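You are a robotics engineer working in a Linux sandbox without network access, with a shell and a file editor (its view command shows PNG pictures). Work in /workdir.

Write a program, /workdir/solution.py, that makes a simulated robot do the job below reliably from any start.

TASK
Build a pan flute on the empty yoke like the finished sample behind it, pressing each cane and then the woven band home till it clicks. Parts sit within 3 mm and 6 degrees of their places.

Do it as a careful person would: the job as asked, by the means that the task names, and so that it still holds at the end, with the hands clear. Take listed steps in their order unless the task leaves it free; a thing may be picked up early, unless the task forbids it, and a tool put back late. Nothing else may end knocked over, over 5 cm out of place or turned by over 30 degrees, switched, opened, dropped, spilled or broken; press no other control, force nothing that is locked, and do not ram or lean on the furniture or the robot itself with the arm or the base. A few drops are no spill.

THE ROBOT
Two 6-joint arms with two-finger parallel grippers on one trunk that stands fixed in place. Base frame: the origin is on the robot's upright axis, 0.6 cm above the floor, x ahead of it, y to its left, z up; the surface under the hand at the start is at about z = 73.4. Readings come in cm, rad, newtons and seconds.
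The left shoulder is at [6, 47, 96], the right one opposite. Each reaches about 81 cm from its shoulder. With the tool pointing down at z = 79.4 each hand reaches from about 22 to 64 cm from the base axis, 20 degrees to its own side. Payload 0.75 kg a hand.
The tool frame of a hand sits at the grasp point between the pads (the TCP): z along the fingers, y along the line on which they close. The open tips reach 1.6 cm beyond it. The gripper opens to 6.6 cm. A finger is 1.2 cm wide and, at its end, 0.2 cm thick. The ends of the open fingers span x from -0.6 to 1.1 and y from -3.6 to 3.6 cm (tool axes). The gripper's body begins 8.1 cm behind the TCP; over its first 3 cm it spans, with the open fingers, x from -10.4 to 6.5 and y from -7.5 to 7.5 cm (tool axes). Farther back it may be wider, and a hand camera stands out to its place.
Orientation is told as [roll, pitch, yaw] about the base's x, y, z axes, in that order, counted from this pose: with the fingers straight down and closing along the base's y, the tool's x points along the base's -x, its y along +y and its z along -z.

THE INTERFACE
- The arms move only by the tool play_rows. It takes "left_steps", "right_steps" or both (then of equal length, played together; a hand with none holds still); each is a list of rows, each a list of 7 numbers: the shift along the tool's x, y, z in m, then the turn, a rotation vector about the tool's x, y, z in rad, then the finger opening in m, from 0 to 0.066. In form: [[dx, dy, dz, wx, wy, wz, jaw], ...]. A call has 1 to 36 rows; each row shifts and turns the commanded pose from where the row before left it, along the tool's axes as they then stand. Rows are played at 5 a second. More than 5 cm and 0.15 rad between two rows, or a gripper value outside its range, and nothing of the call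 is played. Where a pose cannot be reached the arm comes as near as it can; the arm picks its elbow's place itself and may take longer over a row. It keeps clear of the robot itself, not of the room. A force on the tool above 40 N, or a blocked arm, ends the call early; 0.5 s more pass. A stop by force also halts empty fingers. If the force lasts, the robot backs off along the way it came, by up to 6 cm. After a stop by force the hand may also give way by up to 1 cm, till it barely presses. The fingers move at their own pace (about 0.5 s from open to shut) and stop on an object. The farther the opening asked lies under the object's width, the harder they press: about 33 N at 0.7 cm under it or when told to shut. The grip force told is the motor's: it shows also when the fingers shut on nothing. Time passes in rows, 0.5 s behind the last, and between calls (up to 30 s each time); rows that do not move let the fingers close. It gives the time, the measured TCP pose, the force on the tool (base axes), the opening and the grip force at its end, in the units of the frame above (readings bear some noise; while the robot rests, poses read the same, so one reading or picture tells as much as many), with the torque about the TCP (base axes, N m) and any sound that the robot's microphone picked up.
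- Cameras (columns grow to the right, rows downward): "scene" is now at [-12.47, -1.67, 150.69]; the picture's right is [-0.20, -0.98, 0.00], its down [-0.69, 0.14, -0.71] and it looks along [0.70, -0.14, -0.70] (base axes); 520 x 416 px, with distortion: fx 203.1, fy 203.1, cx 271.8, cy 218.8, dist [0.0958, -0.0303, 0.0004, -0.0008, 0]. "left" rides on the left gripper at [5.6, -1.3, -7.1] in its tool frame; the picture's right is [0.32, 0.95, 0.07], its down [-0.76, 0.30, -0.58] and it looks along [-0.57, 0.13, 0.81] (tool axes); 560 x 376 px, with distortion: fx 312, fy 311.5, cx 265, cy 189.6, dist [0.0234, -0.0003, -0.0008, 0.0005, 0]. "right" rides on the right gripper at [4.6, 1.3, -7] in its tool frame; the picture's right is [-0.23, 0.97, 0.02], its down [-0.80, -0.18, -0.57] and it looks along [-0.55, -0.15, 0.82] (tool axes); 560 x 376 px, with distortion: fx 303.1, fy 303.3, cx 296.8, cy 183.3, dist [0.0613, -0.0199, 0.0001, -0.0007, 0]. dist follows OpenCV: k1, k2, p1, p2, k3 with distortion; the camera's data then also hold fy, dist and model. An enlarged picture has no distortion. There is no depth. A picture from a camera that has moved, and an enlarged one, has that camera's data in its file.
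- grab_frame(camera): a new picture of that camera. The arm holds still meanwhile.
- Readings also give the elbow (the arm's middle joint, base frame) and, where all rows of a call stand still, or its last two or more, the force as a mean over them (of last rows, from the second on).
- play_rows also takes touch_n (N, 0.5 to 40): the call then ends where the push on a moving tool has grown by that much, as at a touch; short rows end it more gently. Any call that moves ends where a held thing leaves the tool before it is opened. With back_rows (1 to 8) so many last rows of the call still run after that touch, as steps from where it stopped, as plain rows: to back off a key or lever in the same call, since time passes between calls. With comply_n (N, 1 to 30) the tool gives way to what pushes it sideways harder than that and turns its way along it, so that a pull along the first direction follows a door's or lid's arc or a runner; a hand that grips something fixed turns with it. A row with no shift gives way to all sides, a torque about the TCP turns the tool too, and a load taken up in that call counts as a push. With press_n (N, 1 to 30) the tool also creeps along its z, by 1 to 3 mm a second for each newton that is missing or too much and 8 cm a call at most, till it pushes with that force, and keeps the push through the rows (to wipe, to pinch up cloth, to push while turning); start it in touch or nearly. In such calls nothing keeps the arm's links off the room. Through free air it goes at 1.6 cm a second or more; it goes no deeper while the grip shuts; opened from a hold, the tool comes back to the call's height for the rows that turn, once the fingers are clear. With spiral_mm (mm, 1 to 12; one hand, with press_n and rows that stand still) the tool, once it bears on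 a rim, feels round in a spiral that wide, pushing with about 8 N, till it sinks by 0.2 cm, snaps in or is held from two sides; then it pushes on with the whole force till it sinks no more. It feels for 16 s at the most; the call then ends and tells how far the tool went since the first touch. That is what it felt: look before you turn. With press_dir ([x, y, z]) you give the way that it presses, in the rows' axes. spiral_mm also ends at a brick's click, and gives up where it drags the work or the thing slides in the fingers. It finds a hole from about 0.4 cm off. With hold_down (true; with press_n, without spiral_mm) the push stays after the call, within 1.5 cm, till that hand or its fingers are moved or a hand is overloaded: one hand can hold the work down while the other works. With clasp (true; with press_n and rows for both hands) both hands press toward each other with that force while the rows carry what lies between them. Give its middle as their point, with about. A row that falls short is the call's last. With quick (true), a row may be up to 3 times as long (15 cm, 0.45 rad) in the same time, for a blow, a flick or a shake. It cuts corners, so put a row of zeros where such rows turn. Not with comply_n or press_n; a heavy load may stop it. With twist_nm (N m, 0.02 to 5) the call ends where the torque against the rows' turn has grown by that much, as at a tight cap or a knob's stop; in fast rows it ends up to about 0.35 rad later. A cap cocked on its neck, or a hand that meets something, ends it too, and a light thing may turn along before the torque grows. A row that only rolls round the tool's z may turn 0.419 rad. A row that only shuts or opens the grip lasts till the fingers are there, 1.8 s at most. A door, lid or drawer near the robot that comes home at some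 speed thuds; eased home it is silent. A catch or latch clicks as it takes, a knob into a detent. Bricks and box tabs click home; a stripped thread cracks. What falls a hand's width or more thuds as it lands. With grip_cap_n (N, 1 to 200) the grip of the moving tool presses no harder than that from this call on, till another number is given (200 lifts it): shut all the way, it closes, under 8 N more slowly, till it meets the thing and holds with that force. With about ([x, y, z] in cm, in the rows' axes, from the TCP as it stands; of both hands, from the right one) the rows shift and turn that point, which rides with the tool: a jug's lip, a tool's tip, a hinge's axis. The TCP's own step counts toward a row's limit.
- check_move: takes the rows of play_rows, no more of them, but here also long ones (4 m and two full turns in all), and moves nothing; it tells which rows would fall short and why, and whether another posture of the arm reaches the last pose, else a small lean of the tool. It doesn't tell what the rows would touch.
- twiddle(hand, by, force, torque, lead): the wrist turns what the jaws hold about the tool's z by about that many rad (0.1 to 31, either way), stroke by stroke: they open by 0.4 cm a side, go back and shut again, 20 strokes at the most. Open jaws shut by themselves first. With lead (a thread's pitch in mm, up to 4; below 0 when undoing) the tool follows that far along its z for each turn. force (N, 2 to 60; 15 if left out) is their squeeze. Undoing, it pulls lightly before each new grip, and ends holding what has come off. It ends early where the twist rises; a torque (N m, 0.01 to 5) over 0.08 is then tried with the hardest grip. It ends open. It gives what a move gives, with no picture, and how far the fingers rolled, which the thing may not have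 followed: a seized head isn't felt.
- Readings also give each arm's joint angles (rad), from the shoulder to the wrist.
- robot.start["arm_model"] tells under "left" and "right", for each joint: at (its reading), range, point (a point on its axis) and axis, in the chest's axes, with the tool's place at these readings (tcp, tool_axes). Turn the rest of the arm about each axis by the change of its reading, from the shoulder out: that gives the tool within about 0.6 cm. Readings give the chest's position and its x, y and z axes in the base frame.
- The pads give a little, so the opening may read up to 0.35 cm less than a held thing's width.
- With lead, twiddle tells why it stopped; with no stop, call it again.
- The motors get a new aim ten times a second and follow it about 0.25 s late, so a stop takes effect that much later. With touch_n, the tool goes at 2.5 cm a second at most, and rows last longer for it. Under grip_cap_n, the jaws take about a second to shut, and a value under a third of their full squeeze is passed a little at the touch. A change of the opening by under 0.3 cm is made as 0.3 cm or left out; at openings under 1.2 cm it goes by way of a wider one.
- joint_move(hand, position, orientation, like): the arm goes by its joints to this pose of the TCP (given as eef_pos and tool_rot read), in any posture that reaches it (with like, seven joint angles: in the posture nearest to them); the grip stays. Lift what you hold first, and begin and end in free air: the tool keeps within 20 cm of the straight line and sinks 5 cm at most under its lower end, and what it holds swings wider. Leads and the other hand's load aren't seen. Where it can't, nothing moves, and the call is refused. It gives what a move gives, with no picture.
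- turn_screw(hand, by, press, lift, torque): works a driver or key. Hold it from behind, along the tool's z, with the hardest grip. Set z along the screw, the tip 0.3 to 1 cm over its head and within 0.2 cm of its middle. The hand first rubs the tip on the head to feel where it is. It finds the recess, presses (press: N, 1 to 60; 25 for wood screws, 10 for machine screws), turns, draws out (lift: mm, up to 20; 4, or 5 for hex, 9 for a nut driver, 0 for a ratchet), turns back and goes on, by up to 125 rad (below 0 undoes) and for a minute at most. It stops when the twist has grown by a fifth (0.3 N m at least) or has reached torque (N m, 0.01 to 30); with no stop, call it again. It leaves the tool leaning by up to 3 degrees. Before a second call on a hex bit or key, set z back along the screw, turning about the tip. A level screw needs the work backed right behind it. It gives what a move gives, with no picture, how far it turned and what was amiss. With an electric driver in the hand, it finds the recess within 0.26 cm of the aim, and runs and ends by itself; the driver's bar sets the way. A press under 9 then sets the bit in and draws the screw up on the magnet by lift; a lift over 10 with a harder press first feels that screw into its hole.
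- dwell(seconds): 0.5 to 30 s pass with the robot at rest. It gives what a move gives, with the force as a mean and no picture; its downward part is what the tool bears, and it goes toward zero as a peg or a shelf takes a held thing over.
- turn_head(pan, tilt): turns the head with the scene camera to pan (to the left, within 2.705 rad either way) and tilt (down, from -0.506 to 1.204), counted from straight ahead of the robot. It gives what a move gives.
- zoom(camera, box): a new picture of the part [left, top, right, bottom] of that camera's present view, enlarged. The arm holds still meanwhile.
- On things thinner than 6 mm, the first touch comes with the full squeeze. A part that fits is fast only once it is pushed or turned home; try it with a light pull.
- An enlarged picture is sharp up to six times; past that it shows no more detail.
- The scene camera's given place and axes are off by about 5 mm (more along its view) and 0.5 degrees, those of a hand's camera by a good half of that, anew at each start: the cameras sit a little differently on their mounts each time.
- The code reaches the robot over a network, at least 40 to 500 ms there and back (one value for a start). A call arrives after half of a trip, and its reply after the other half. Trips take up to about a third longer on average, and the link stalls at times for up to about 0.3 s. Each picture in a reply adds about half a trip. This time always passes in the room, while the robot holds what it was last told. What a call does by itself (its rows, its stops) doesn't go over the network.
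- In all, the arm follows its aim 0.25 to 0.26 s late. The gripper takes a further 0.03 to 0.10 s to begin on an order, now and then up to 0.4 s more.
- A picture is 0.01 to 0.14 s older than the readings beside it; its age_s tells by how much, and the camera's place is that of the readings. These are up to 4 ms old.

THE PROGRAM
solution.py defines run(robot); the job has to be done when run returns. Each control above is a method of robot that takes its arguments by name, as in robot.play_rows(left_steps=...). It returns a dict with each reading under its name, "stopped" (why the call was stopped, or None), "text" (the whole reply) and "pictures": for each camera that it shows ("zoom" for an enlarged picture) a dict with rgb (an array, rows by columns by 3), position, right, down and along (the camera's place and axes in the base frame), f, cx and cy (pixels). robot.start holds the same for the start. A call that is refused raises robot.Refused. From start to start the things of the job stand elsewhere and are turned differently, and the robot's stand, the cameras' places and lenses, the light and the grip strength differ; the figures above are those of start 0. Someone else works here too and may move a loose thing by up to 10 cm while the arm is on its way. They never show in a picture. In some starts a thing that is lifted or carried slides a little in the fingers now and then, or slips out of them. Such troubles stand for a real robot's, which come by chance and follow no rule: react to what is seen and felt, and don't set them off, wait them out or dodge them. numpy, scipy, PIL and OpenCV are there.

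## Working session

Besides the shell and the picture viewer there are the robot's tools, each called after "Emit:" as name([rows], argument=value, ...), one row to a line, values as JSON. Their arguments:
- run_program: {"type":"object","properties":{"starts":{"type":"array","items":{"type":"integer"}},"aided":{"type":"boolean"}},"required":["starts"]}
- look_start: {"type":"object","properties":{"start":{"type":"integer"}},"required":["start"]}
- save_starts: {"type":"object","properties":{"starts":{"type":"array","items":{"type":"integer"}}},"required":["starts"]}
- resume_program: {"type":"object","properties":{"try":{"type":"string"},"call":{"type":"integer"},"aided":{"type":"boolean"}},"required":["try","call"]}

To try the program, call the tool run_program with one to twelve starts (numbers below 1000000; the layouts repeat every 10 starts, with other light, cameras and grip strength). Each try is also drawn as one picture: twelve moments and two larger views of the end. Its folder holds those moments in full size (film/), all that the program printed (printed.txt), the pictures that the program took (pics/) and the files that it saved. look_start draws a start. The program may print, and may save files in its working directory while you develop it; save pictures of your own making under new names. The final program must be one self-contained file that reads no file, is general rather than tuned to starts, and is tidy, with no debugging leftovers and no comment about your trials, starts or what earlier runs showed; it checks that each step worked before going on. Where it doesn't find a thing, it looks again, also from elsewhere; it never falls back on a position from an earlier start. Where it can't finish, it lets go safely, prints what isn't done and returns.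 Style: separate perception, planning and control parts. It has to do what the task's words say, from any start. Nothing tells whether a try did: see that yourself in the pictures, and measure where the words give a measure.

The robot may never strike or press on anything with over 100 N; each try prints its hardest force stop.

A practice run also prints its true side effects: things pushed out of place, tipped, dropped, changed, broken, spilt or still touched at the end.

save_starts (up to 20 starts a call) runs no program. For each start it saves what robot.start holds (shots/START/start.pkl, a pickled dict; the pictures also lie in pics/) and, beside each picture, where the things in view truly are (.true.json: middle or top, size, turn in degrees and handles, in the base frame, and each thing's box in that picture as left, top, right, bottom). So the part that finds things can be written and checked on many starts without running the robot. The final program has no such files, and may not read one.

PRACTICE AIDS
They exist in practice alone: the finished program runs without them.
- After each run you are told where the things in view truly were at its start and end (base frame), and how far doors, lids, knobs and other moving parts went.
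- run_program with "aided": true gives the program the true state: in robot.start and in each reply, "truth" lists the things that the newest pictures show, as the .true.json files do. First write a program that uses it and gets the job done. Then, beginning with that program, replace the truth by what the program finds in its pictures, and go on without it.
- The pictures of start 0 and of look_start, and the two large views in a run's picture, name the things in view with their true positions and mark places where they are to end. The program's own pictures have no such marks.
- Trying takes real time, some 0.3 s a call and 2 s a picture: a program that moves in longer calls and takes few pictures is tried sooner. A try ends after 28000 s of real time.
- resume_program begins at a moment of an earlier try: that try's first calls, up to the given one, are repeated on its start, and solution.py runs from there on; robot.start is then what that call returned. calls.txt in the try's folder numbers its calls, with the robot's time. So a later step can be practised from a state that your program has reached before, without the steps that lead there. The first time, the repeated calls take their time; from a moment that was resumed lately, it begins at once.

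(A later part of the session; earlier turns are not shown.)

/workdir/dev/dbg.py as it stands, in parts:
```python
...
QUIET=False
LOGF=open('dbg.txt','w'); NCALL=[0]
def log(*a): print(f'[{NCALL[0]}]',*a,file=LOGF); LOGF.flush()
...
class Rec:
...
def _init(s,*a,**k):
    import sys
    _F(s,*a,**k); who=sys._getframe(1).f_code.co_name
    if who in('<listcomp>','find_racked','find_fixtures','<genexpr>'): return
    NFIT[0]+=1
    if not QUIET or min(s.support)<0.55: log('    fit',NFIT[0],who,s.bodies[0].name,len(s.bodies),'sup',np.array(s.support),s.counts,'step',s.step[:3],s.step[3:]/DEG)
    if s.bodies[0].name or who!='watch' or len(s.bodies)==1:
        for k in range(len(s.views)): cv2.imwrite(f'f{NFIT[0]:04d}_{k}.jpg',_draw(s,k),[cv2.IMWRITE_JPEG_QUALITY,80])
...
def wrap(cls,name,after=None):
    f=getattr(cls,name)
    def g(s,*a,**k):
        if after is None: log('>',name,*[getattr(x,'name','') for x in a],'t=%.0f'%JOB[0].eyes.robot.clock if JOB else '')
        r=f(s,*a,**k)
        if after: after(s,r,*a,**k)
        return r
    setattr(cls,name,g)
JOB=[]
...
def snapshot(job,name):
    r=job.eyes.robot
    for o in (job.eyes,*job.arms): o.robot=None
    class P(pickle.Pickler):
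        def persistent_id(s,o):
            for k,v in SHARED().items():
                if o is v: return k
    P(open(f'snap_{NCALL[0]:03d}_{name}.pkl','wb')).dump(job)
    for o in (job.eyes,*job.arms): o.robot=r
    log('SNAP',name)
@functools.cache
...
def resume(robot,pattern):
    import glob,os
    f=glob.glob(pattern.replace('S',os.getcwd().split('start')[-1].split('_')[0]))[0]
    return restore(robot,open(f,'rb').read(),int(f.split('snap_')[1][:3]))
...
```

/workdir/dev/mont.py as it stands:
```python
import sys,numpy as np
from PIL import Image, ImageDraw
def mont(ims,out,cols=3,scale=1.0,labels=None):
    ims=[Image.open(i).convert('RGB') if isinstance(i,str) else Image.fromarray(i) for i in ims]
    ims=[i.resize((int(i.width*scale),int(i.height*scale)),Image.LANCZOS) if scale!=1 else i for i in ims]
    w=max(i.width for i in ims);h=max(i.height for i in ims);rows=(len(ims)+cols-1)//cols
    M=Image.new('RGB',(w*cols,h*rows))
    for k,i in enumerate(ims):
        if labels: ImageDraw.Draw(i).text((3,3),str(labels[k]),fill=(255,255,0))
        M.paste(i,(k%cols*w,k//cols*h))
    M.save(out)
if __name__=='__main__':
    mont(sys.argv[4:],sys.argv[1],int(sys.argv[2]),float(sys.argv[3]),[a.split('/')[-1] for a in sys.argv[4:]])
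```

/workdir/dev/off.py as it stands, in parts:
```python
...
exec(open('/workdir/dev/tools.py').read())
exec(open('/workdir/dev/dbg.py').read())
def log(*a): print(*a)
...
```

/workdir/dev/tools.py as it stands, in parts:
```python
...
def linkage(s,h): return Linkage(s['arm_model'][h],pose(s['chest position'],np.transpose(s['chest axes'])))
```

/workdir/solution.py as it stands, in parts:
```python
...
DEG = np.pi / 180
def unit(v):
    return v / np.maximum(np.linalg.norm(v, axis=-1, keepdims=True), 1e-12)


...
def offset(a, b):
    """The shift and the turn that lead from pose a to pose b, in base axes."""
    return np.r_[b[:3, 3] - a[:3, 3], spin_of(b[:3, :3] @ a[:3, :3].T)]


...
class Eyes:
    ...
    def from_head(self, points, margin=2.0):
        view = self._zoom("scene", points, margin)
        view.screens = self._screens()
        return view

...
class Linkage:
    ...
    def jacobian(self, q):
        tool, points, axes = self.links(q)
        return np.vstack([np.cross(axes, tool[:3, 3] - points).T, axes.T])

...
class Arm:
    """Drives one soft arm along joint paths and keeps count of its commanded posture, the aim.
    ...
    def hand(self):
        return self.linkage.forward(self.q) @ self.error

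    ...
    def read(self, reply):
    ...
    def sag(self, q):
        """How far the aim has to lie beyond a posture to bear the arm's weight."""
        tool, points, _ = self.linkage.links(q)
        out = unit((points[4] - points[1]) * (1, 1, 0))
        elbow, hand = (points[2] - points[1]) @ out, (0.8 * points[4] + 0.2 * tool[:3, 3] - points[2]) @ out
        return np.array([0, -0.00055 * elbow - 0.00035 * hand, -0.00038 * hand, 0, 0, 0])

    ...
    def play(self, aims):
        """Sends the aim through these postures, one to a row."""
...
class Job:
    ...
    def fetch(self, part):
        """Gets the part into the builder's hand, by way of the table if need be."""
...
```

```bash
cd /workdir && grep -n "find_hand" runs/015_start2/dbg.txt | tail -8 | cut -c1-60; python3 dev/mont.py /tmp/m.jpg 2 0.75 runs/015_start2/f0121_0.jpg runs/015_start2/f0140_0.jpg runs/015_start9/f0048_0.jpg runs/015_start2/f0169_1.jpg; tail -5 runs/015_start9/calls.txt | cut -c1-300
```

```text
224:[168]     fit 66 find_hand  12 sup [0.69] [2964] step [ 
273:[203]     fit 88 find_hand  12 sup [0.7] [619] step [ 0.
314:[231]     fit 102 find_hand  12 sup [0.55] [1964] step [
363:[263]     fit 119 find_hand  12 sup [0.81] [295] step [ 
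384:[278]     fit 122 find_hand  12 sup [0.69] [2898] step [
396:[288]     fit 124 find_hand  12 sup [0.74] [3213] step [
435:[316]     fit 140 find_hand  12 sup [0.73] [1106] step [
446:[324]     fit 142 find_hand  12 sup [0.72] [3035] step [
113 234.7 s grab_frame
114 237.5 s play_rows
115 238.9 s play_rows
116 240.9 s play_rows
117 242.2 s play_rows
```

View /tmp/m.jpg

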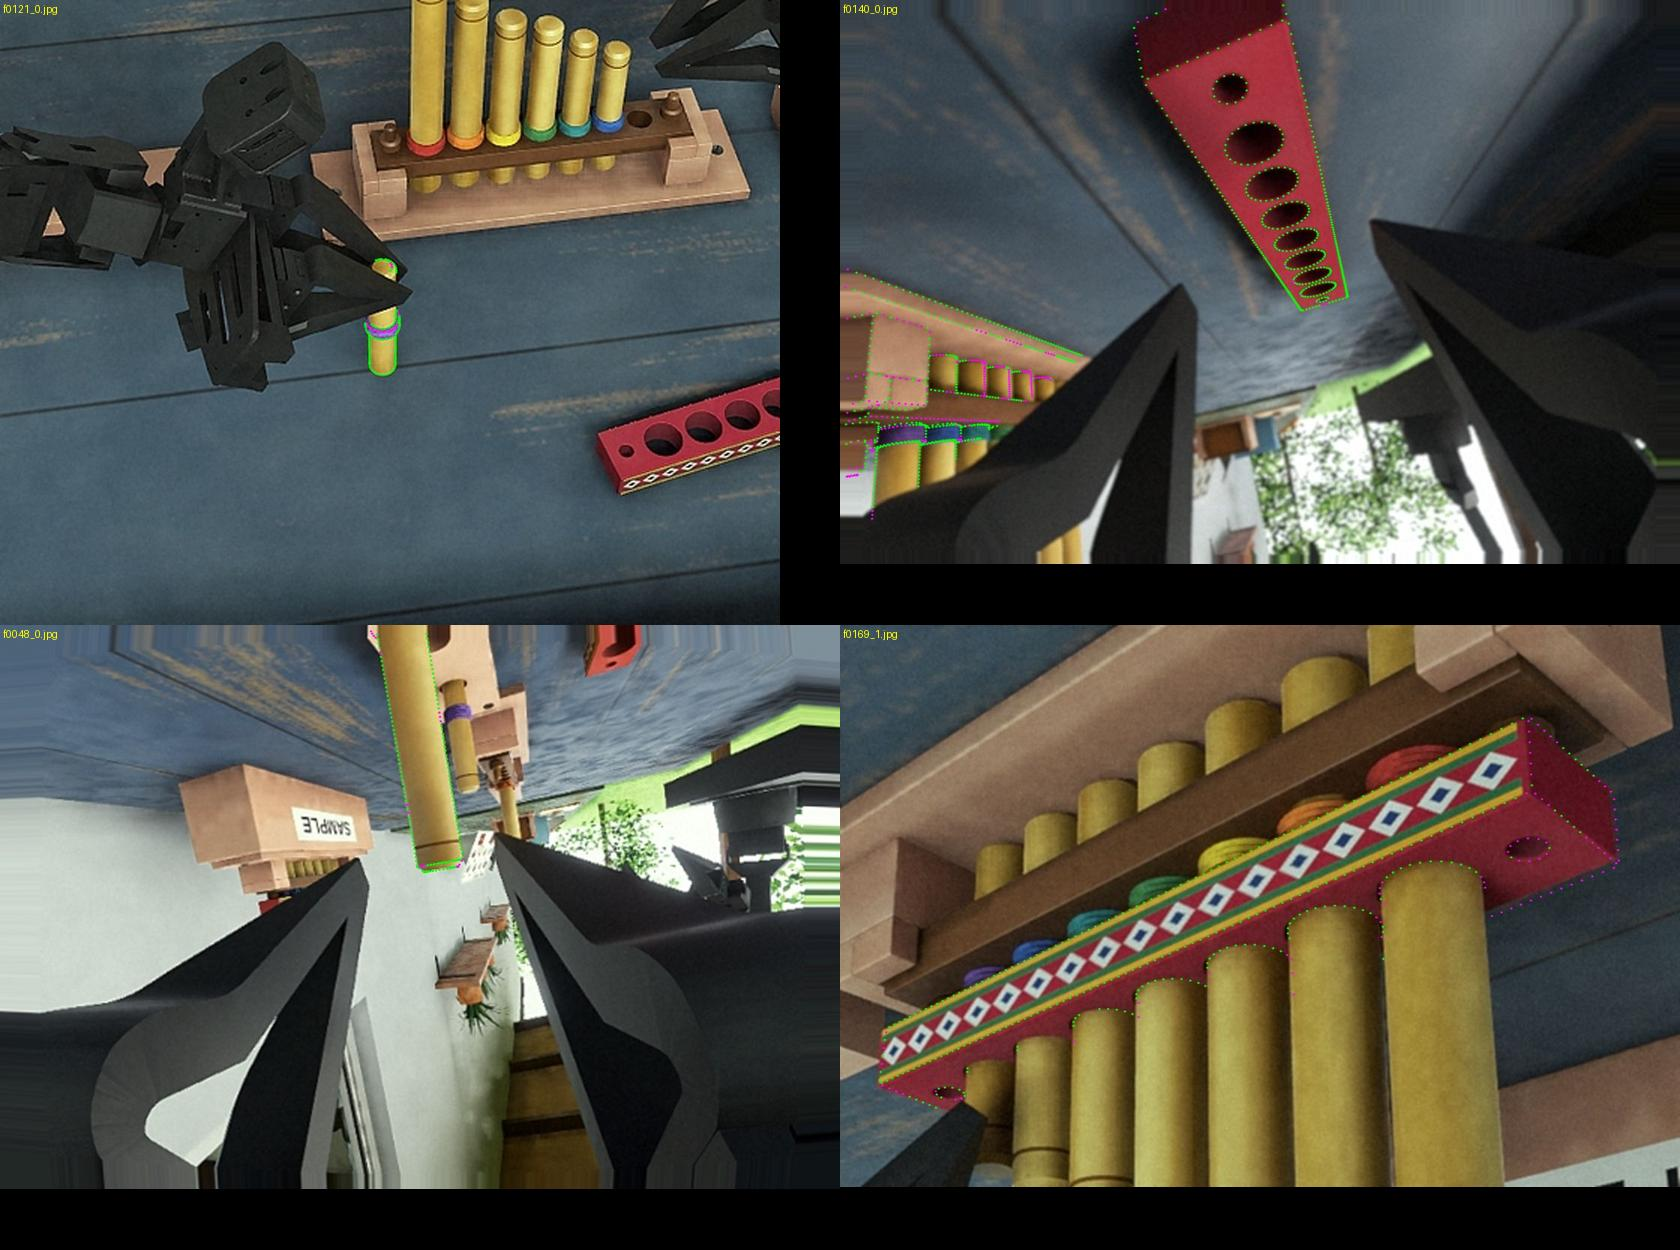

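```bash
cd /workdir && python3 dev/mont.py /tmp/m.jpg 2 0.75 runs/015_start2/f0122_0.jpg runs/015_start2/f0124_0.jpg runs/015_start2/f0088_0.jpg runs/015_start2/f0119_0.jpg
```

```text
(no output)
```

View /tmp/m.jpg

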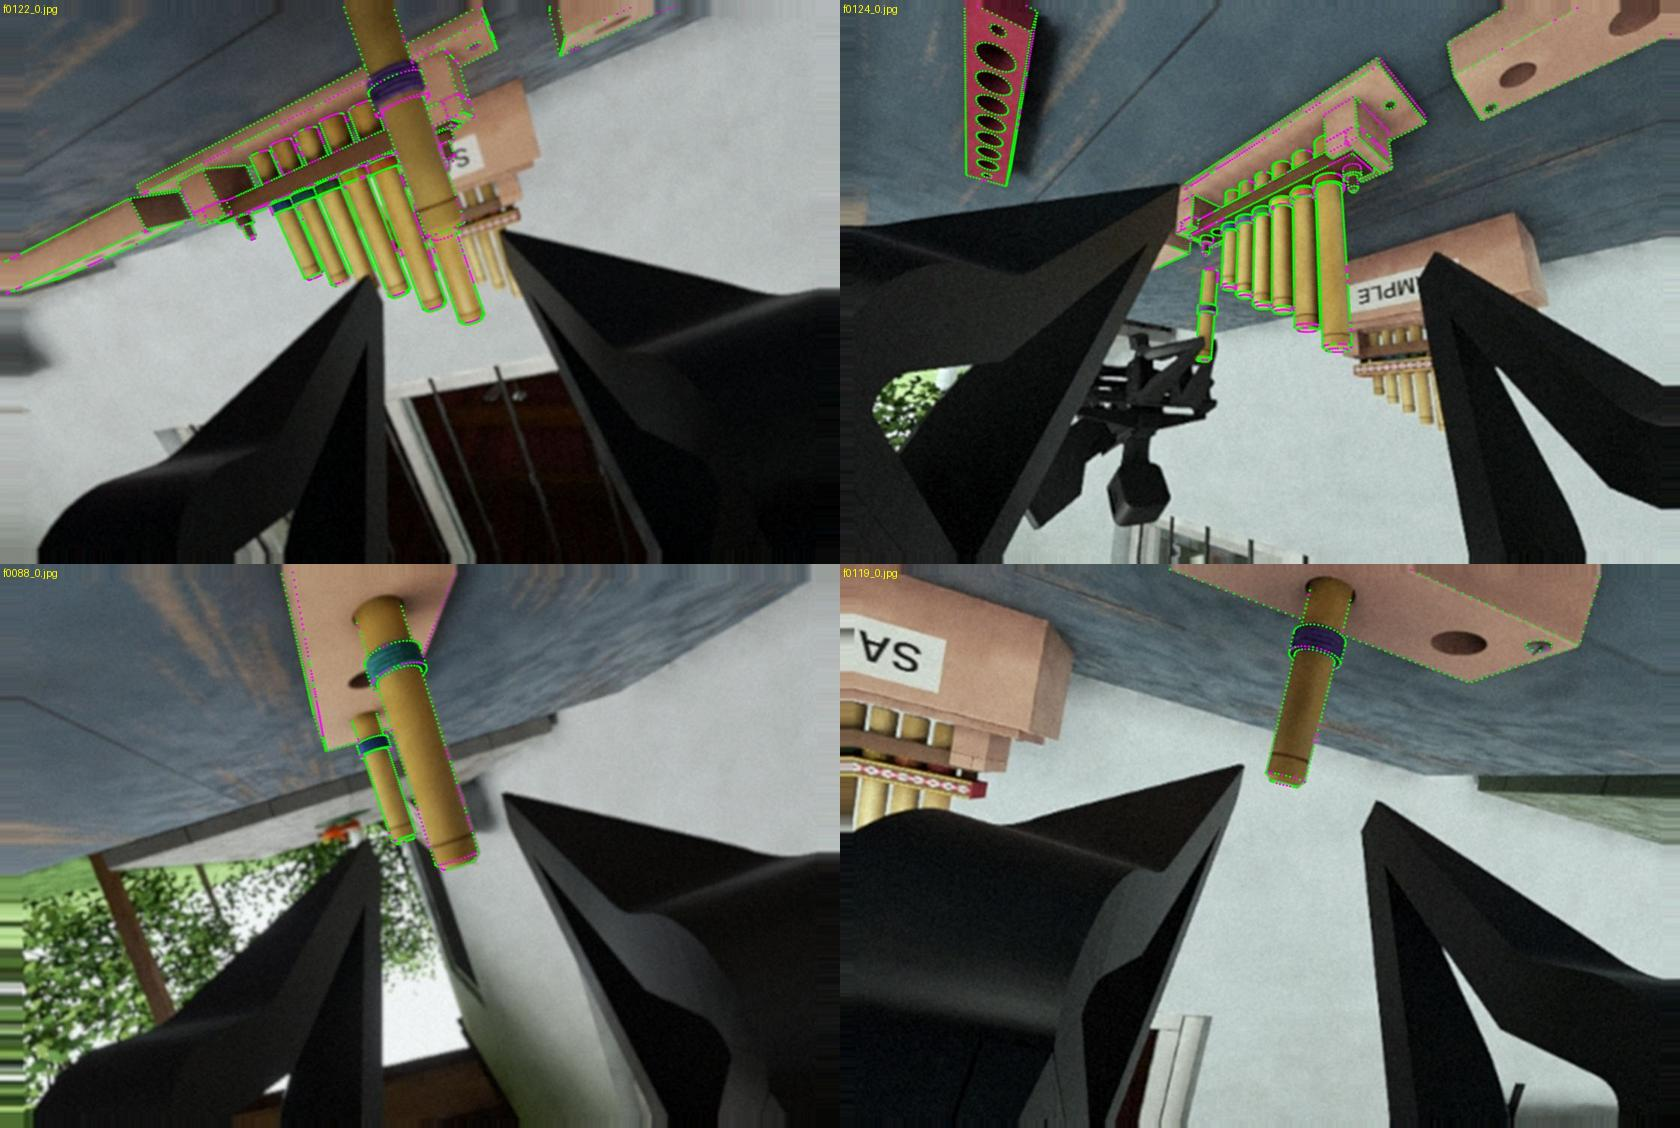

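```bash
cd /workdir && ls -la runs/015_start7/snap* runs/015_start9/snap* runs/015_start0/snap*pur* runs/015_start2/snap*band*; python3 - <<'E'
s=open('dev/dbg.py').read()
s=s.replace("""    r=job.eyes.robot
    for o in (job.eyes,*job.arms): o.robot=None
""","""    r=job.eyes.robot
    for v in job.eyes.whole.values(): v.rgb=v.smooth=v.slopes=v.blind=None
    for o in (job.eyes,*job.arms): o.robot=None
""").replace("    log('SNAP',name)","    name=='a' or log('SNAP',name)").replace("P(open(f'snap_{","P(open(f'snaps/snap_{")
s=s.replace("LOGF=open","import os; os.makedirs('snaps',exist_ok=True)\nLOGF=open")
s=s.replace("if not QUIET or min(s.support)<0.55: log","if (not QUIET and who!='yoke_views') or min(s.support)<0.55: log")
s+='''
wrap(Arm,'play',lambda s,r,*a,**k: JOB and snapshot(JOB[0],'a'))
def truth(robot,word):
    t=robot.last.get('truth') or []
    t=t.get('things',t) if isinstance(t,dict) else t
    return [(x['centre'],x['tilt'],x['foot_top_z']) for x in t if word in x['name']]
'''
open('dev/dbg.py','w').write(s)
E
cat > dev/t_x.py <<'E'
def run(robot):
    robot=Rec(robot); job=resume(robot,'/workdir/runs/015_startS/snap_*orange.pkl'); b=job.bench; arm=job.builder; part=b.canes[1]
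    _s=Arm.slide
    class Done(Exception): pass
    def sl(s,*a,**k):
        if s.load: raise Done
        return _s(s,*a,**k)
    Arm.slide=sl
    try: job.fetch(part)
    except Done: pass
    Arm.slide=_s
    h0=arm.hand; a0=arm.aim.copy(); q0=arm.q.copy(); Ji=np.linalg.inv(arm.linkage.jacobian(q0))
    def show(tag):
        r=arm.reply; job.eyes.from_head(part.corners)
        log(tag,'d mm',10*(arm.hand-h0)[:3,3],'rot',offset(h0,arm.hand)[3:]/DEG,'F',arm.force,r[arm.name+'_moment'],'e mrad',1000*(arm.aim-arm.q-arm.sag(arm.q)),truth(robot,'orange'))
    try:
        show('grip')
        for d in ((0,0,.5),(0,0,1),(0,0,1.5),(0,0,2.2),(0,0,0),(.5,0,0),(1,0,0),(-.5,0,0),(-1,0,0),(0,0,0),(0,.5,0),(0,1,0),(0,-.5,0),(0,-1,0),(0,0,0)):
            arm.play(np.linspace(arm.aim,a0+Ji@np.r_[d,0,0,0],4)[1:]); show(str(d))
    except Exception: log(traceback.format_exc()[-700:])
E
cat src/*.py dev/dbg.py dev/t_x.py > solution.py
```

```text
-rw-r--r-- 1 agent agent 31257216 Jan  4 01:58 runs/015_start0/snap_248_purple.pkl
-rw-r--r-- 1 agent agent 31257226 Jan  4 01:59 runs/015_start2/snap_311_band.pkl
-rw-r--r-- 1 agent agent 31256582 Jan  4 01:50 runs/015_start7/snap_034_red.pkl
-rw-r--r-- 1 agent agent 31257210 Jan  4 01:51 runs/015_start7/snap_081_orange.pkl
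-rw-r--r-- 1 agent agent 31256298 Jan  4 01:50 runs/015_start9/snap_032_red.pkl
-rw-r--r-- 1 agent agent 31257046 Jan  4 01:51 runs/015_start9/snap_063_orange.pkl
-rw-r--r-- 1 agent agent 31257209 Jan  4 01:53 runs/015_start9/snap_111_yellow.pkl
```

Emit:
resume_program(try="015_start7", call=81, aided=true)

```text
start 7: the program ran to its end; ended at 190 s after 37 calls; force stops 0; side effects: flute cane is still touched; picture: runs/016_start7/film.png
truly, at the start (base frame, cm): red-banded cane middle [54.0, 7.9, 83.4], turned -88.0 degrees; orange-banded cane middle [55.4, -38.3, 82.5], turned -88.0 degrees; yellow-banded cane middle [54.1, 2.7, 81.7], turned -88.0 degrees; green-banded cane middle [55.8, -48.7, 81.3], turned -88.0 degrees; teal-banded cane middle [53.8, 13.1, 80.6], turned -88.0 degrees; blue-banded cane middle [55.6, -43.5, 80.0], turned -88.0 degrees; purple-banded cane middle [53.6, 18.3, 79.5], turned -88.0 degrees; woven band middle [45.4, -26.0, 75.4], turned -88.0 degrees; flute yoke middle [53.7, -16.5, 79.3], turned -88.0 degrees
truly, at the end (base frame, cm): red-banded cane middle [53.5, -10.2, 83.8], turned 162.0 degrees; orange-banded cane middle [55.4, -38.3, 82.8], turned -84.0 degrees; yellow-banded cane middle [54.1, 2.7, 81.7], turned -88.0 degrees; green-banded cane middle [55.8, -48.7, 81.3], turned -88.0 degrees; teal-banded cane middle [53.8, 13.1, 80.6], turned -88.0 degrees; blue-banded cane middle [55.6, -43.5, 80.0], turned -88.0 degrees; purple-banded cane middle [53.6, 18.3, 79.5], turned -88.0 degrees; woven band middle [45.4, -26.0, 75.4], turned -88.0 degrees; flute yoke middle [53.7, -16.6, 79.3], turned -88.0 degrees; finished sample flute middle [82.7, -15.6, 92.8], turned -88.0 degrees
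```

```bash
cd /workdir && cat $(ls -d runs/* | tail -1)/dbg.txt | cut -c1-260
```

```text
[81] > fetch orange cane t=0
[81]    transfer right orange cane 0.77 at [-0.  -0.   7.8] lean 60 az -68 q [ 0.53  0.82  1.42 -1.06  1.36  2.21]
[81] > pick right orange cane  t=0
[81] > travel right   t=0
[84]     fit 1 find_hand  12 sup [0.75] [584] step [-0.1  -0.14 -0.12] [-0.17  0.07  0.24]
[84]     fit 2 sight orange cane 1 sup [0.8] [214] step [-0.   -0.01 -0.02] [-0.72 -0.21 -0.  ]
[85]    slide right to [ 54.98 -37.74  83.63] miss mm [3.7  2.45 0.95] deg [ 0.27 -0.2  -0.22] F [1. 2. 2.] w 3.8
[86]    slide right to [ 54.98 -37.74  83.63] miss mm [ 0.26 -0.13  0.8 ] deg [ 0.   -0.14  0.16] F [ 8.  5. -4.] w 3.8
[87]    grip right 0.0 -> 1.64 32.8
[88] grip d mm [0. 0. 0.] rot [0. 0. 0.] F [7.9 6.1 0.1] [-0.12, 0.2, -0.08] e mrad [ -3.69 -11.52  -0.32  -5.13   5.88  -1.66] [([55.4, -38.3, 82.5], 0, [75.1, 89.9])]
[90] (0, 0, 0.5) d mm [0.22 0.13 0.94] rot [ 0.06 -0.1   0.  ] F [ 9.7  5.5 -4.9] [-0.13, -0.07, -0.05] e mrad [ -3.69 -20.53   1.5   -3.37  10.13 -10.01] [([55.4, -38.3, 82.5], 0, [75.1, 89.9])]
[92] (0, 0, 1) d mm [0.12 0.57 1.12] rot [0.26 0.11 0.07] F [ 9.8  4.7 -7.6] [-0.04, -0.13, -0.03] e mrad [ -3.7  -29.55   3.33  -5.61  16.38 -13.37] [([55.4, -38.3, 82.5], 0, [75.2, 89.9])]
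[94] (0, 0, 1.5) d mm [-0.67  0.65  2.  ] rot [0.5  0.33 0.27] F [ 16.3   6.5 -12.1] [-0.09, -0.2, -0.11] e mrad [ -3.7  -33.62  -1.86  -6.84  25.63 -17.72] [([55.3, -38.3, 82.6], 1, [75.2, 90.0])]
[96] (0, 0, 2.2) d mm [-0.9   0.04  3.03] rot [0.67 0.74 0.33] F [ 18.8   7.2 -17.3] [-0.08, -0.26, -0.14] e mrad [ -1.7  -44.05  -1.31  -9.38  33.57 -19.41] [([55.3, -38.3, 82.7], 1, [75.3, 90.0])]
[98] (0, 0, 0) d mm [-0.25  0.19  3.24] rot [0.9  0.01 0.13] F [ 0.  -1.7 -4.4] [-0.04, 0.17, -0.11] e mrad [ -1.69   4.4   -9.26 -14.13  16.88   3.34] [([55.4, -38.3, 82.7], 1, [75.3, 90.1])]
[100] (0.5, 0, 0) d mm [1.01 0.61 3.38] rot [ 0.56  0.12 -0.22] F [-11.2  -4.9  -1.7] [0.02, 0.05, 0.1] e mrad [ -6.84   7.01 -17.68 -16.52   7.35  -3.3 ] [([55.5, -38.3, 82.7], 0, [75.4, 90.1])]
[102] (1, 0, 0) d mm [1.71 0.75 3.44] rot [ 0.32  0.7  -0.51] F [-15.6  -4.4   0.9] [-0.12, 0.14, 0.07] e mrad [-10.98  11.6  -27.09 -23.92  -1.19  -0.94] [([55.5, -38.3, 82.7], 1, [75.4, 90.1])]
[104] (-0.5, 0, 0) d mm [0.2  0.75 4.1 ] rot [ 0.27 -0.85  0.27] F [10.7  4.8 -4.4] [0.0, -0.02, -0.09] e mrad [ -0.55 -10.1   13.17   2.26   9.42  -0.02] [([55.4, -38.3, 82.7], 0, [75.4, 90.1])]
[106] (-1, 0, 0) d mm [-1.7   0.46  3.65] rot [ 0.49 -1.32  0.77] F [16.5  6.8 -7.4] [-0.08, -0.06, -0.12] e mrad [  2.6  -11.76  14.54  11.66  20.96  -4.38] [([55.2, -38.3, 82.8], 2, [75.4, 90.1])]
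[108] (0, 0, 0) d mm [-0.23 -0.39  4.26] rot [ 0.85 -0.43  0.25] F [-5.  -4.5 -2.7] [0.01, 0.0, 0.12] e mrad [ -1.69   8.35 -16.27  -7.13  19.88  -5.66] [([55.4, -38.3, 82.8], 1, [75.4, 90.1])]
[110] (0, 0.5, 0) d mm [-0.32 -0.26  4.31] rot [ 0.72 -0.31 -0.36] F [-4.1 -5.7 -3.5] [0.06, -0.04, 0.13] e mrad [  7.07   9.17 -18.6   -7.77  17.39  -5.37] [([55.4, -38.3, 82.8], 1, [75.4, 90.2])]
[112] (0, 1, 0) d mm [-0.21 -0.06  5.08] rot [ 0.71 -0.43 -0.9 ] F [-3.6 -6.1 -3.8] [0.09, -0.04, 0.15] e mrad [ 15.83  12.97 -23.93  -6.42  17.9   -9.09] [([55.4, -38.3, 82.8], 1, [75.5, 90.2])]
[114] (0, -0.5, 0) d mm [0.67 0.37 4.68] rot [ 0.29 -0.42  0.23] F [ 5.   5.7 -0.8] [0.05, 0.21, -0.1] e mrad [-12.45  -5.32   8.1   -9.49   0.37   2.05] [([55.4, -38.3, 82.8], 0, [75.5, 90.2])]
[116] (0, -1, 0) d mm [0.79 0.14 4.89] rot [ 0.29 -0.47  0.78] F [ 4.8  6.9 -1.9] [0.04, 0.13, -0.09] e mrad [-21.21  -7.14  12.43  -8.84  -0.14   3.77] [([55.4, -38.3, 82.8], 0, [75.5, 90.2])]
[118] (0, 0, 0) d mm [0.07 0.33 4.6 ] rot [ 0.57 -0.5   0.39] F [-2.9 -2.5 -3.5] [-0.02, -0.09, 0.18] e mrad [ -3.69   6.36 -14.27  -3.13  16.88  -5.66] [([55.4, -38.3, 82.8], 0, [75.5, 90.2])]
```

```bash
cd /workdir
tail -3 runs/016_start7/calls.txt; cat > dev/t_x.py <<'E'
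def rock(self, push, sway, pattern=(1, 1, -1, -1, 1, 1, -1, -1, 0)):
    rates = self.linkage.jacobian(self.q)[:3].T / self.STIFFNESS[:, None]
    out = unit((self.hand[:3, 3] - self.linkage.shoulder) * (1, 1, 0))
    self.play([self.q + self.sag(self.q) + rates @ (push * Z + side * sway * out) for side in pattern])
def run(robot):
    robot=Rec(robot); job=resume(robot,'/workdir/runs/015_startS/snap_*orange.pkl'); b=job.bench; arm=job.builder; part=b.canes[1]
    _s=Arm.slide
    class Done(Exception): pass
    def sl(s,*a,**k):
        if s.load: raise Done
        return _s(s,*a,**k)
    Arm.slide=sl
    try: job.fetch(part)
    except Done: pass
    Arm.slide=_s
    h0=arm.hand; a0=arm.aim.copy(); q0=arm.q.copy(); Ji=np.linalg.inv(arm.linkage.jacobian(q0))
    def show(tag):
        r=arm.reply; job.eyes.from_head(part.corners)
        log(tag,'d mm',10*(arm.hand-h0)[:3,3],'rot',offset(h0,arm.hand)[3:]/DEG,'F',arm.force,truth(robot,'orange'))
    def jam():
        arm.play(np.linspace(arm.aim,a0+Ji@np.r_[-1,0,0,0,0,0],4)[1:]); arm.play(np.linspace(arm.aim,a0+Ji@np.r_[-.5,0,1.3,0,0,0],4)[1:]); show('jam')
    try:
        show('grip')
        for push,sway in ((8,0),(8,5),(8,9),(5,9),(11,7)):
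            jam(); rock(arm,push,sway); show(f'up {push} {sway}')
            if (arm.hand-h0)[2,3]>1.9: break
            for _ in range(3):
                rock(arm,-push,max(sway,5)); show('   down')
                if (arm.hand-h0)[2,3]<.15: break
    except Exception: log(traceback.format_exc()[-700:])
E
cat src/*.py dev/dbg.py dev/t_x.py > solution.py
```

```text
116 188.2 s zoom
117 189.5 s play_rows
118 189.6 s zoom
```

Emit:
resume_program(try="015_start7", call=81, aided=true)

```text
start 7: the program ran to its end; ended at 221 s after 52 calls; force stops 0; side effects: flute cane is still touched; picture: runs/017_start7/film.png
truly, at the start (base frame, cm): red-banded cane middle [54.0, 7.9, 83.4], turned -88.0 degrees; orange-banded cane middle [55.4, -38.3, 82.5], turned -88.0 degrees; yellow-banded cane middle [54.1, 2.7, 81.7], turned -88.0 degrees; green-banded cane middle [55.8, -48.7, 81.3], turned -88.0 degrees; teal-banded cane middle [53.8, 13.1, 80.6], turned -88.0 degrees; blue-banded cane middle [55.6, -43.5, 80.0], turned -88.0 degrees; purple-banded cane middle [53.6, 18.3, 79.5], turned -88.0 degrees; woven band middle [45.4, -26.0, 75.4], turned -88.0 degrees; flute yoke middle [53.7, -16.5, 79.3], turned -88.0 degrees
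truly, at the end (base frame, cm): red-banded cane middle [53.5, -10.2, 83.8], turned 162.0 degrees; orange-banded cane middle [55.4, -38.3, 82.6], turned -83.0 degrees; yellow-banded cane middle [54.1, 2.7, 81.7], turned -88.0 degrees; green-banded cane middle [55.8, -48.7, 81.3], turned -88.0 degrees; blue-banded cane middle [55.6, -43.5, 80.0], turned -88.0 degrees; woven band middle [45.4, -26.0, 75.4], turned -88.0 degrees; flute yoke middle [53.7, -16.6, 79.3], turned -88.0 degrees; finished sample flute middle [82.7, -15.6, 92.8], turned -88.0 degrees
```

```bash
cd /workdir && tail -n +9 $(ls -d runs/* | tail -1)/dbg.txt | cut -c1-260
```

```text
[87]    grip right 0.0 -> 1.64 33.2
[88] grip d mm [0. 0. 0.] rot [0. 0. 0.] F [4.4 3.2 0.2] [([55.4, -38.3, 82.5], 0, [75.1, 89.9])]
[91] jam d mm [-2.25 -0.16  0.65] rot [ 0.26 -0.01  0.88] F [13.4  2.7 -8.7] [([55.2, -38.3, 82.5], 2, [75.2, 89.9])]
[93] up 8 0 d mm [-0.7   0.38  1.41] rot [ 0.23 -0.19  1.21] F [ 1.2 -0.9 -1. ] [([55.3, -38.3, 82.6], 1, [75.2, 90.0])]
[95]    down d mm [ 0.08 -0.23  0.88] rot [ 0.52 -0.56  1.37] F [ 2.1 -2.2  5.5] [([55.4, -38.3, 82.6], 0, [75.2, 89.9])]
[98] jam d mm [-1.64 -0.04  1.38] rot [0.76 0.08 1.  ] F [12.7  1.2 -8.7] [([55.3, -38.3, 82.6], 2, [75.2, 90.0])]
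[100] up 8 5 d mm [-0.8   0.39  2.27] rot [ 0.94 -0.26  1.08] F [ 6.1  1.5 -2. ] [([55.3, -38.3, 82.6], 1, [75.3, 90.0])]
[102]    down d mm [0.1  0.12 1.64] rot [ 1.24 -0.44  1.11] F [ 1.2 -0.1  6.9] [([55.4, -38.3, 82.6], 0, [75.2, 90.0])]
[104]    down d mm [ 0.55 -0.02  1.33] rot [ 1.41 -0.56  1.11] F [3.7 1.6 5. ] [([55.4, -38.3, 82.6], 0, [75.2, 89.9])]
[107] jam d mm [-2.19 -0.27  1.26] rot [ 0.88 -0.06  0.93] F [ 14.4   1.9 -16. ] [([55.2, -38.3, 82.6], 2, [75.2, 90.0])]
[109] up 8 9 d mm [-1.6  -0.09  2.32] rot [ 0.92 -0.2   1.16] F [ 2.3 -0.8 -9.9] [([55.3, -38.3, 82.6], 1, [75.3, 90.0])]
[111]    down d mm [-0.5   0.12  1.62] rot [ 1.36 -0.23  1.24] F [3.8 1.7 6.3] [([55.4, -38.3, 82.6], 1, [75.3, 90.0])]
[113]    down d mm [-0.63  0.23  0.55] rot [1.64 0.03 1.27] F [ 0.2 -2.7  4.9] [([55.4, -38.3, 82.6], 1, [75.2, 89.9])]
[116] jam d mm [-2.22 -0.21  2.05] rot [1.31 0.29 0.7 ] F [  9.7  -0.1 -17.3] [([55.2, -38.3, 82.6], 2, [75.2, 90.0])]
[118] up 5 9 d mm [-0.98 -0.2   2.85] rot [ 1.42 -0.05  0.67] F [ 4.3  0.5 -6.4] [([55.3, -38.3, 82.7], 1, [75.3, 90.1])]
[120]    down d mm [-0.26  0.51  2.24] rot [ 1.7  -0.18  0.85] F [6.2 2.9 3.4] [([55.4, -38.3, 82.7], 1, [75.3, 90.0])]
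[122]    down d mm [-0.65 -0.22  1.48] rot [1.88 0.05 0.68] F [ 1.9 -0.2  2.9] [([55.4, -38.3, 82.7], 1, [75.3, 90.0])]
[125] jam d mm [-2.66 -0.23  2.35] rot [0.98 0.03 0.79] F [ 10.9   0.  -15.4] [([55.2, -38.3, 82.7], 2, [75.3, 90.1])]
[127] up 11 7 d mm [-0.96  0.34  3.95] rot [ 1.35 -0.03  0.55] F [ 0.1 -1.6 -9.6] [([55.4, -38.3, 82.8], 1, [75.4, 90.2])]
[129]    down d mm [0.08 0.25 3.68] rot [1.8  0.17 0.49] F [ 0.8 -1.8  7.5] [([55.4, -38.3, 82.8], 0, [75.4, 90.1])]
[131]    down d mm [0.44 0.05 3.14] rot [2.13 0.24 0.37] F [ 3.2 -0.1  7.1] [([55.4, -38.3, 82.7], 0, [75.4, 90.1])]
[133]    down d mm [ 0.7  -0.37  2.35] rot [2.41 0.27 0.31] F [2.4 1.7 8.4] [([55.4, -38.3, 82.6], 0, [75.3, 90.0])]
```

```bash
cd /workdir && python3 - <<'E'
s=open('dev/t_x.py').read()
i=s.index("        show('grip')"); j=s.index("    except Exception")
open('dev/t_x.py','w').write(s[:i]+"        show('grip'); exec(open('/workdir/dev/x_body.py').read(),{**globals(),**locals()})\n"+s[j:])
E
cat > dev/x_body.py <<'E'
for push in (6,9,12,15,18,22,26):
    rock(arm,push,0,(0,0,0)); show(f'up {push}')
    if (arm.hand-h0)[2,3]>2.3: break
E
cat src/*.py dev/dbg.py dev/t_x.py > solution.py
```

```text
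(no output)
```

Emit:
resume_program(try="015_start7", call=81, aided=true)

```text
start 7: the program ran to its end; ended at 179 s after 21 calls; force stops 0; side effects: flute cane is still touched; picture: runs/018_start7/film.png
truly, at the start (base frame, cm): red-banded cane middle [54.0, 7.9, 83.4], turned -88.0 degrees; orange-banded cane middle [55.4, -38.3, 82.5], turned -88.0 degrees; yellow-banded cane middle [54.1, 2.7, 81.7], turned -88.0 degrees; green-banded cane middle [55.8, -48.7, 81.3], turned -88.0 degrees; teal-banded cane middle [53.8, 13.1, 80.6], turned -88.0 degrees; blue-banded cane middle [55.6, -43.5, 80.0], turned -88.0 degrees; purple-banded cane middle [53.6, 18.3, 79.5], turned -88.0 degrees; woven band middle [45.4, -26.0, 75.4], turned -88.0 degrees; flute yoke middle [53.7, -16.5, 79.3], turned -88.0 degrees
truly, at the end (base frame, cm): red-banded cane middle [53.5, -10.2, 83.8], turned 162.0 degrees; orange-banded cane middle [55.4, -38.3, 82.9], turned -87.0 degrees; yellow-banded cane middle [54.1, 2.7, 81.7], turned -88.0 degrees; green-banded cane middle [55.8, -48.7, 81.3], turned -88.0 degrees; blue-banded cane middle [55.6, -43.5, 80.0], turned -88.0 degrees; woven band middle [45.4, -26.0, 75.4], turned -88.0 degrees; flute yoke middle [53.7, -16.6, 79.3], turned -88.0 degrees; finished sample flute middle [82.7, -15.6, 92.8], turned -88.0 degrees
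```

```bash
cd /workdir && d=$(ls -d runs/* | tail -1); tail -n +7 $d/dbg.txt | cut -c1-260; python3 dev/mont.py /tmp/m.jpg 2 1.3 $(ls $d/pics/*zoom.png | sed -n '1p;$p')
```

```text
[85]    slide right to [ 54.95 -37.64  83.62] miss mm [3.34 2.32 0.44] deg [ 0.    0.08 -0.2 ] F [1. 2. 2.] w 3.8
[86]    slide right to [ 54.95 -37.64  83.62] miss mm [-0.78 -0.12  0.94] deg [ 0.13 -0.08 -0.01] F [ 7.  6. -4.] w 3.8
[87]    grip right 0.0 -> 1.64 33.2
[88] grip d mm [0. 0. 0.] rot [0. 0. 0.] F [7.4 5.2 0.2] [([55.4, -38.3, 82.5], 0, [75.1, 89.9])]
[90] up 6 d mm [0. 0. 0.] rot [0. 0. 0.] F [ 2.5  0.9 -0.2] [([55.4, -38.3, 82.5], 0, [75.1, 89.9])]
[92] up 9 d mm [-0.12 -0.12  0.1 ] rot [-0.04  0.01 -0.04] F [ 1.   1.3 -1.8] [([55.4, -38.3, 82.5], 0, [75.2, 89.9])]
[94] up 12 d mm [ 0.02 -0.14  0.24] rot [-0.08 -0.01 -0.  ] F [ 1.4  1.5 -4.6] [([55.4, -38.3, 82.5], 0, [75.2, 89.9])]
[96] up 15 d mm [-0.04  0.07  0.71] rot [-0.24 -0.04  0.05] F [ 4.4  2.2 -7.8] [([55.4, -38.3, 82.6], 0, [75.2, 89.9])]
[98] up 18 d mm [ 0.03 -0.5   1.66] rot [-0.5  -0.24 -0.05] F [ 4.1  2.7 -9.3] [([55.4, -38.3, 82.6], 0, [75.3, 90.0])]
[100] up 22 d mm [-0.51  0.13  1.98] rot [-0.62 -0.22 -0.05] F [  2.2   0.1 -17.2] [([55.4, -38.3, 82.7], 0, [75.4, 90.1])]
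[102] up 26 d mm [-0.49 -0.26  3.48] rot [-0.86 -0.34 -0.29] F [  3.4   1.2 -21.1] [([55.4, -38.3, 82.8], 0, [75.5, 90.2])]
```

View /tmp/m.jpg

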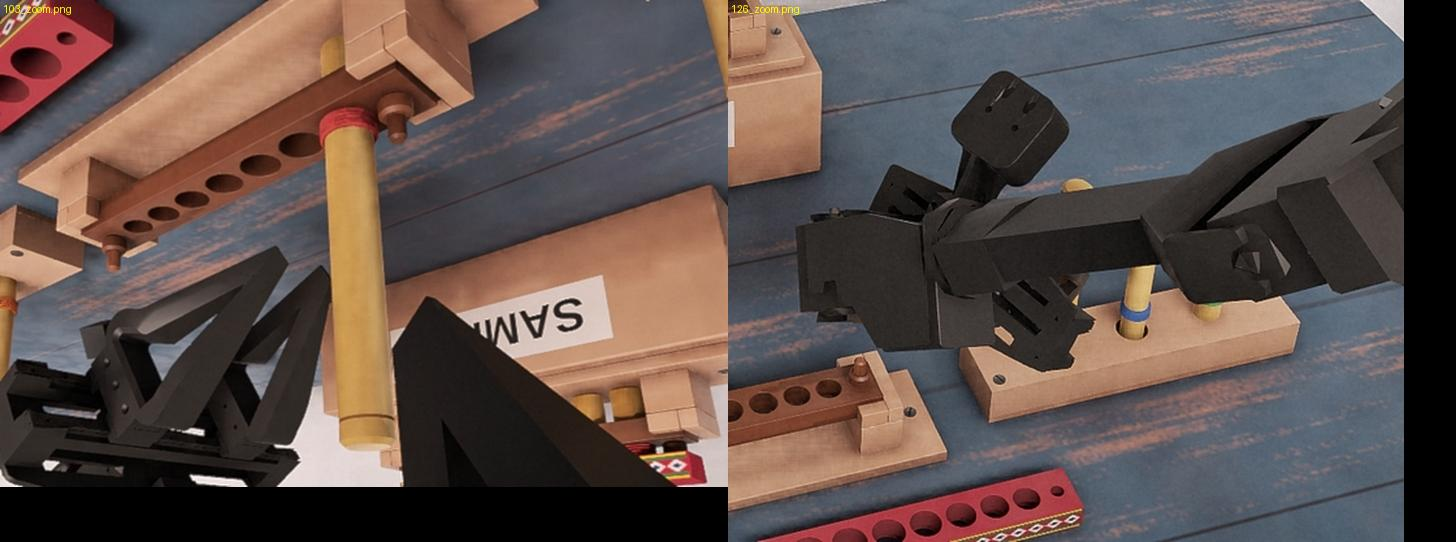

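```bash
cd /workdir && cat > dev/x_body.py <<'E'
for push in (22,22,28,28,28,34,34,34,34,34,34,34,34,34,34,34):
    rock(arm,push,0,(0,)*12); show(f'up {push} t={robot.clock}')
    if (arm.hand-h0)[2,3]>2.6: break
E
```

```text
(no output)
```

Emit:
resume_program(try="015_start7", call=81, aided=true)

```text
start 7: the program ran to its end; ended at 199 s after 26 calls; force stops 0; side effects: flute cane is still touched; picture: runs/019_start7/film.png
truly, at the start (base frame, cm): red-banded cane middle [54.0, 7.9, 83.4], turned -88.0 degrees; orange-banded cane middle [55.4, -38.3, 82.5], turned -88.0 degrees; yellow-banded cane middle [54.1, 2.7, 81.7], turned -88.0 degrees; green-banded cane middle [55.8, -48.7, 81.3], turned -88.0 degrees; teal-banded cane middle [53.8, 13.1, 80.6], turned -88.0 degrees; blue-banded cane middle [55.6, -43.5, 80.0], turned -88.0 degrees; purple-banded cane middle [53.6, 18.3, 79.5], turned -88.0 degrees; woven band middle [45.4, -26.0, 75.4], turned -88.0 degrees; flute yoke middle [53.7, -16.5, 79.3], turned -88.0 degrees
truly, at the end (base frame, cm): red-banded cane middle [53.5, -10.2, 83.8], turned 162.0 degrees; orange-banded cane middle [56.4, -38.3, 88.5], turned -84.0 degrees; yellow-banded cane middle [54.1, 2.7, 81.7], turned -88.0 degrees; green-banded cane middle [55.8, -48.7, 81.3], turned -88.0 degrees; blue-banded cane middle [55.6, -43.5, 80.0], turned -88.0 degrees; woven band middle [45.4, -26.0, 75.4], turned -88.0 degrees; flute yoke middle [53.7, -16.6, 79.3], turned -88.0 degrees; finished sample flute middle [82.7, -15.6, 92.8], turned -88.0 degrees
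```

```bash
cd /workdir && d=$(ls -d runs/* | tail -1); tail -n +7 $d/dbg.txt | cut -c1-260
```

```text
[85]    slide right to [ 54.95 -37.64  83.62] miss mm [3.21 2.24 0.71] deg [ 0.04 -0.01 -0.26] F [1. 2. 2.] w 3.8
[86]    slide right to [ 54.95 -37.64  83.62] miss mm [-0.83 -0.18  1.61] deg [ 0.15 -0.01  0.28] F [ 7.  6. -4.] w 3.8
[87]    slide right to [ 54.95 -37.64  83.62] miss mm [ 1.01  0.67 -1.08] deg [ 0.08 -0.25 -0.04] F [-7. -3.  3.] w 3.8
[88]    grip right 0.0 -> 1.64 33.4
[89] grip d mm [0. 0. 0.] rot [0. 0. 0.] F [-8.9 -4.2  2.9] [([55.5, -38.3, 82.5], 0, [75.1, 89.9])]
[91] up 22 t=173.4 d mm [-0.59 -0.21  1.68] rot [-0.32 -0.07 -0.33] F [ -0.6   1.3 -16.1] [([55.4, -38.3, 82.7], 0, [75.3, 90.0])]
[93] up 22 t=176.6 d mm [-0.38  0.29  4.31] rot [-0.65 -0.3  -0.35] F [  1.6   1.6 -15.1] [([55.4, -38.3, 82.8], 0, [75.5, 90.2])]
[95] up 28 t=179.8 d mm [-0.87  0.8   6.69] rot [-1.44 -0.42 -0.24] F [  5.9   3.4 -21.5] [([55.4, -38.3, 83.1], 0, [75.7, 90.4])]
[97] up 28 t=182.9 d mm [-1.01  0.08  9.35] rot [-2.11 -0.69 -0.47] F [  3.7   3.1 -21.1] [([55.4, -38.3, 83.3], 0, [76.0, 90.7])]
[99] up 28 t=186.1 d mm [-1.7   0.99 11.32] rot [-2.68 -0.79 -0.46] F [  4.7   3.2 -22.8] [([55.4, -38.3, 83.6], 0, [76.2, 91.0])]
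[101] up 34 t=189.3 d mm [-1.55  0.35 15.77] rot [-3.66 -1.39 -0.78] F [  5.1   3.6 -24.5] [([55.4, -38.3, 83.9], 1, [76.5, 91.2])]
[103] up 34 t=192.5 d mm [-1.77 -0.25 19.89] rot [-4.83 -2.01 -0.91] F [  4.9   3.9 -24.5] [([55.4, -38.4, 84.1], 1, [76.8, 91.5])]
[105] up 34 t=195.6 d mm [-1.83 -0.18 24.09] rot [-5.99 -2.69 -0.91] F [  6.7   4.9 -24.1] [([55.4, -38.4, 84.4], 1, [77.0, 91.8])]
[107] up 34 t=198.8 d mm [ 7.64  1.39 67.28] rot [-7.44 -7.8  -0.98] F [-0.4  1.1 -3.1] [([56.4, -38.3, 88.5], 5, [81.1, 95.9])]
```

```bash
cd /workdir
python3 dev/mont.py /tmp/m.jpg 2 0.7 runs/015_start1/f0132_[01].jpg runs/015_start0/f0121_[01].jpg
```

```text
(no output)
```

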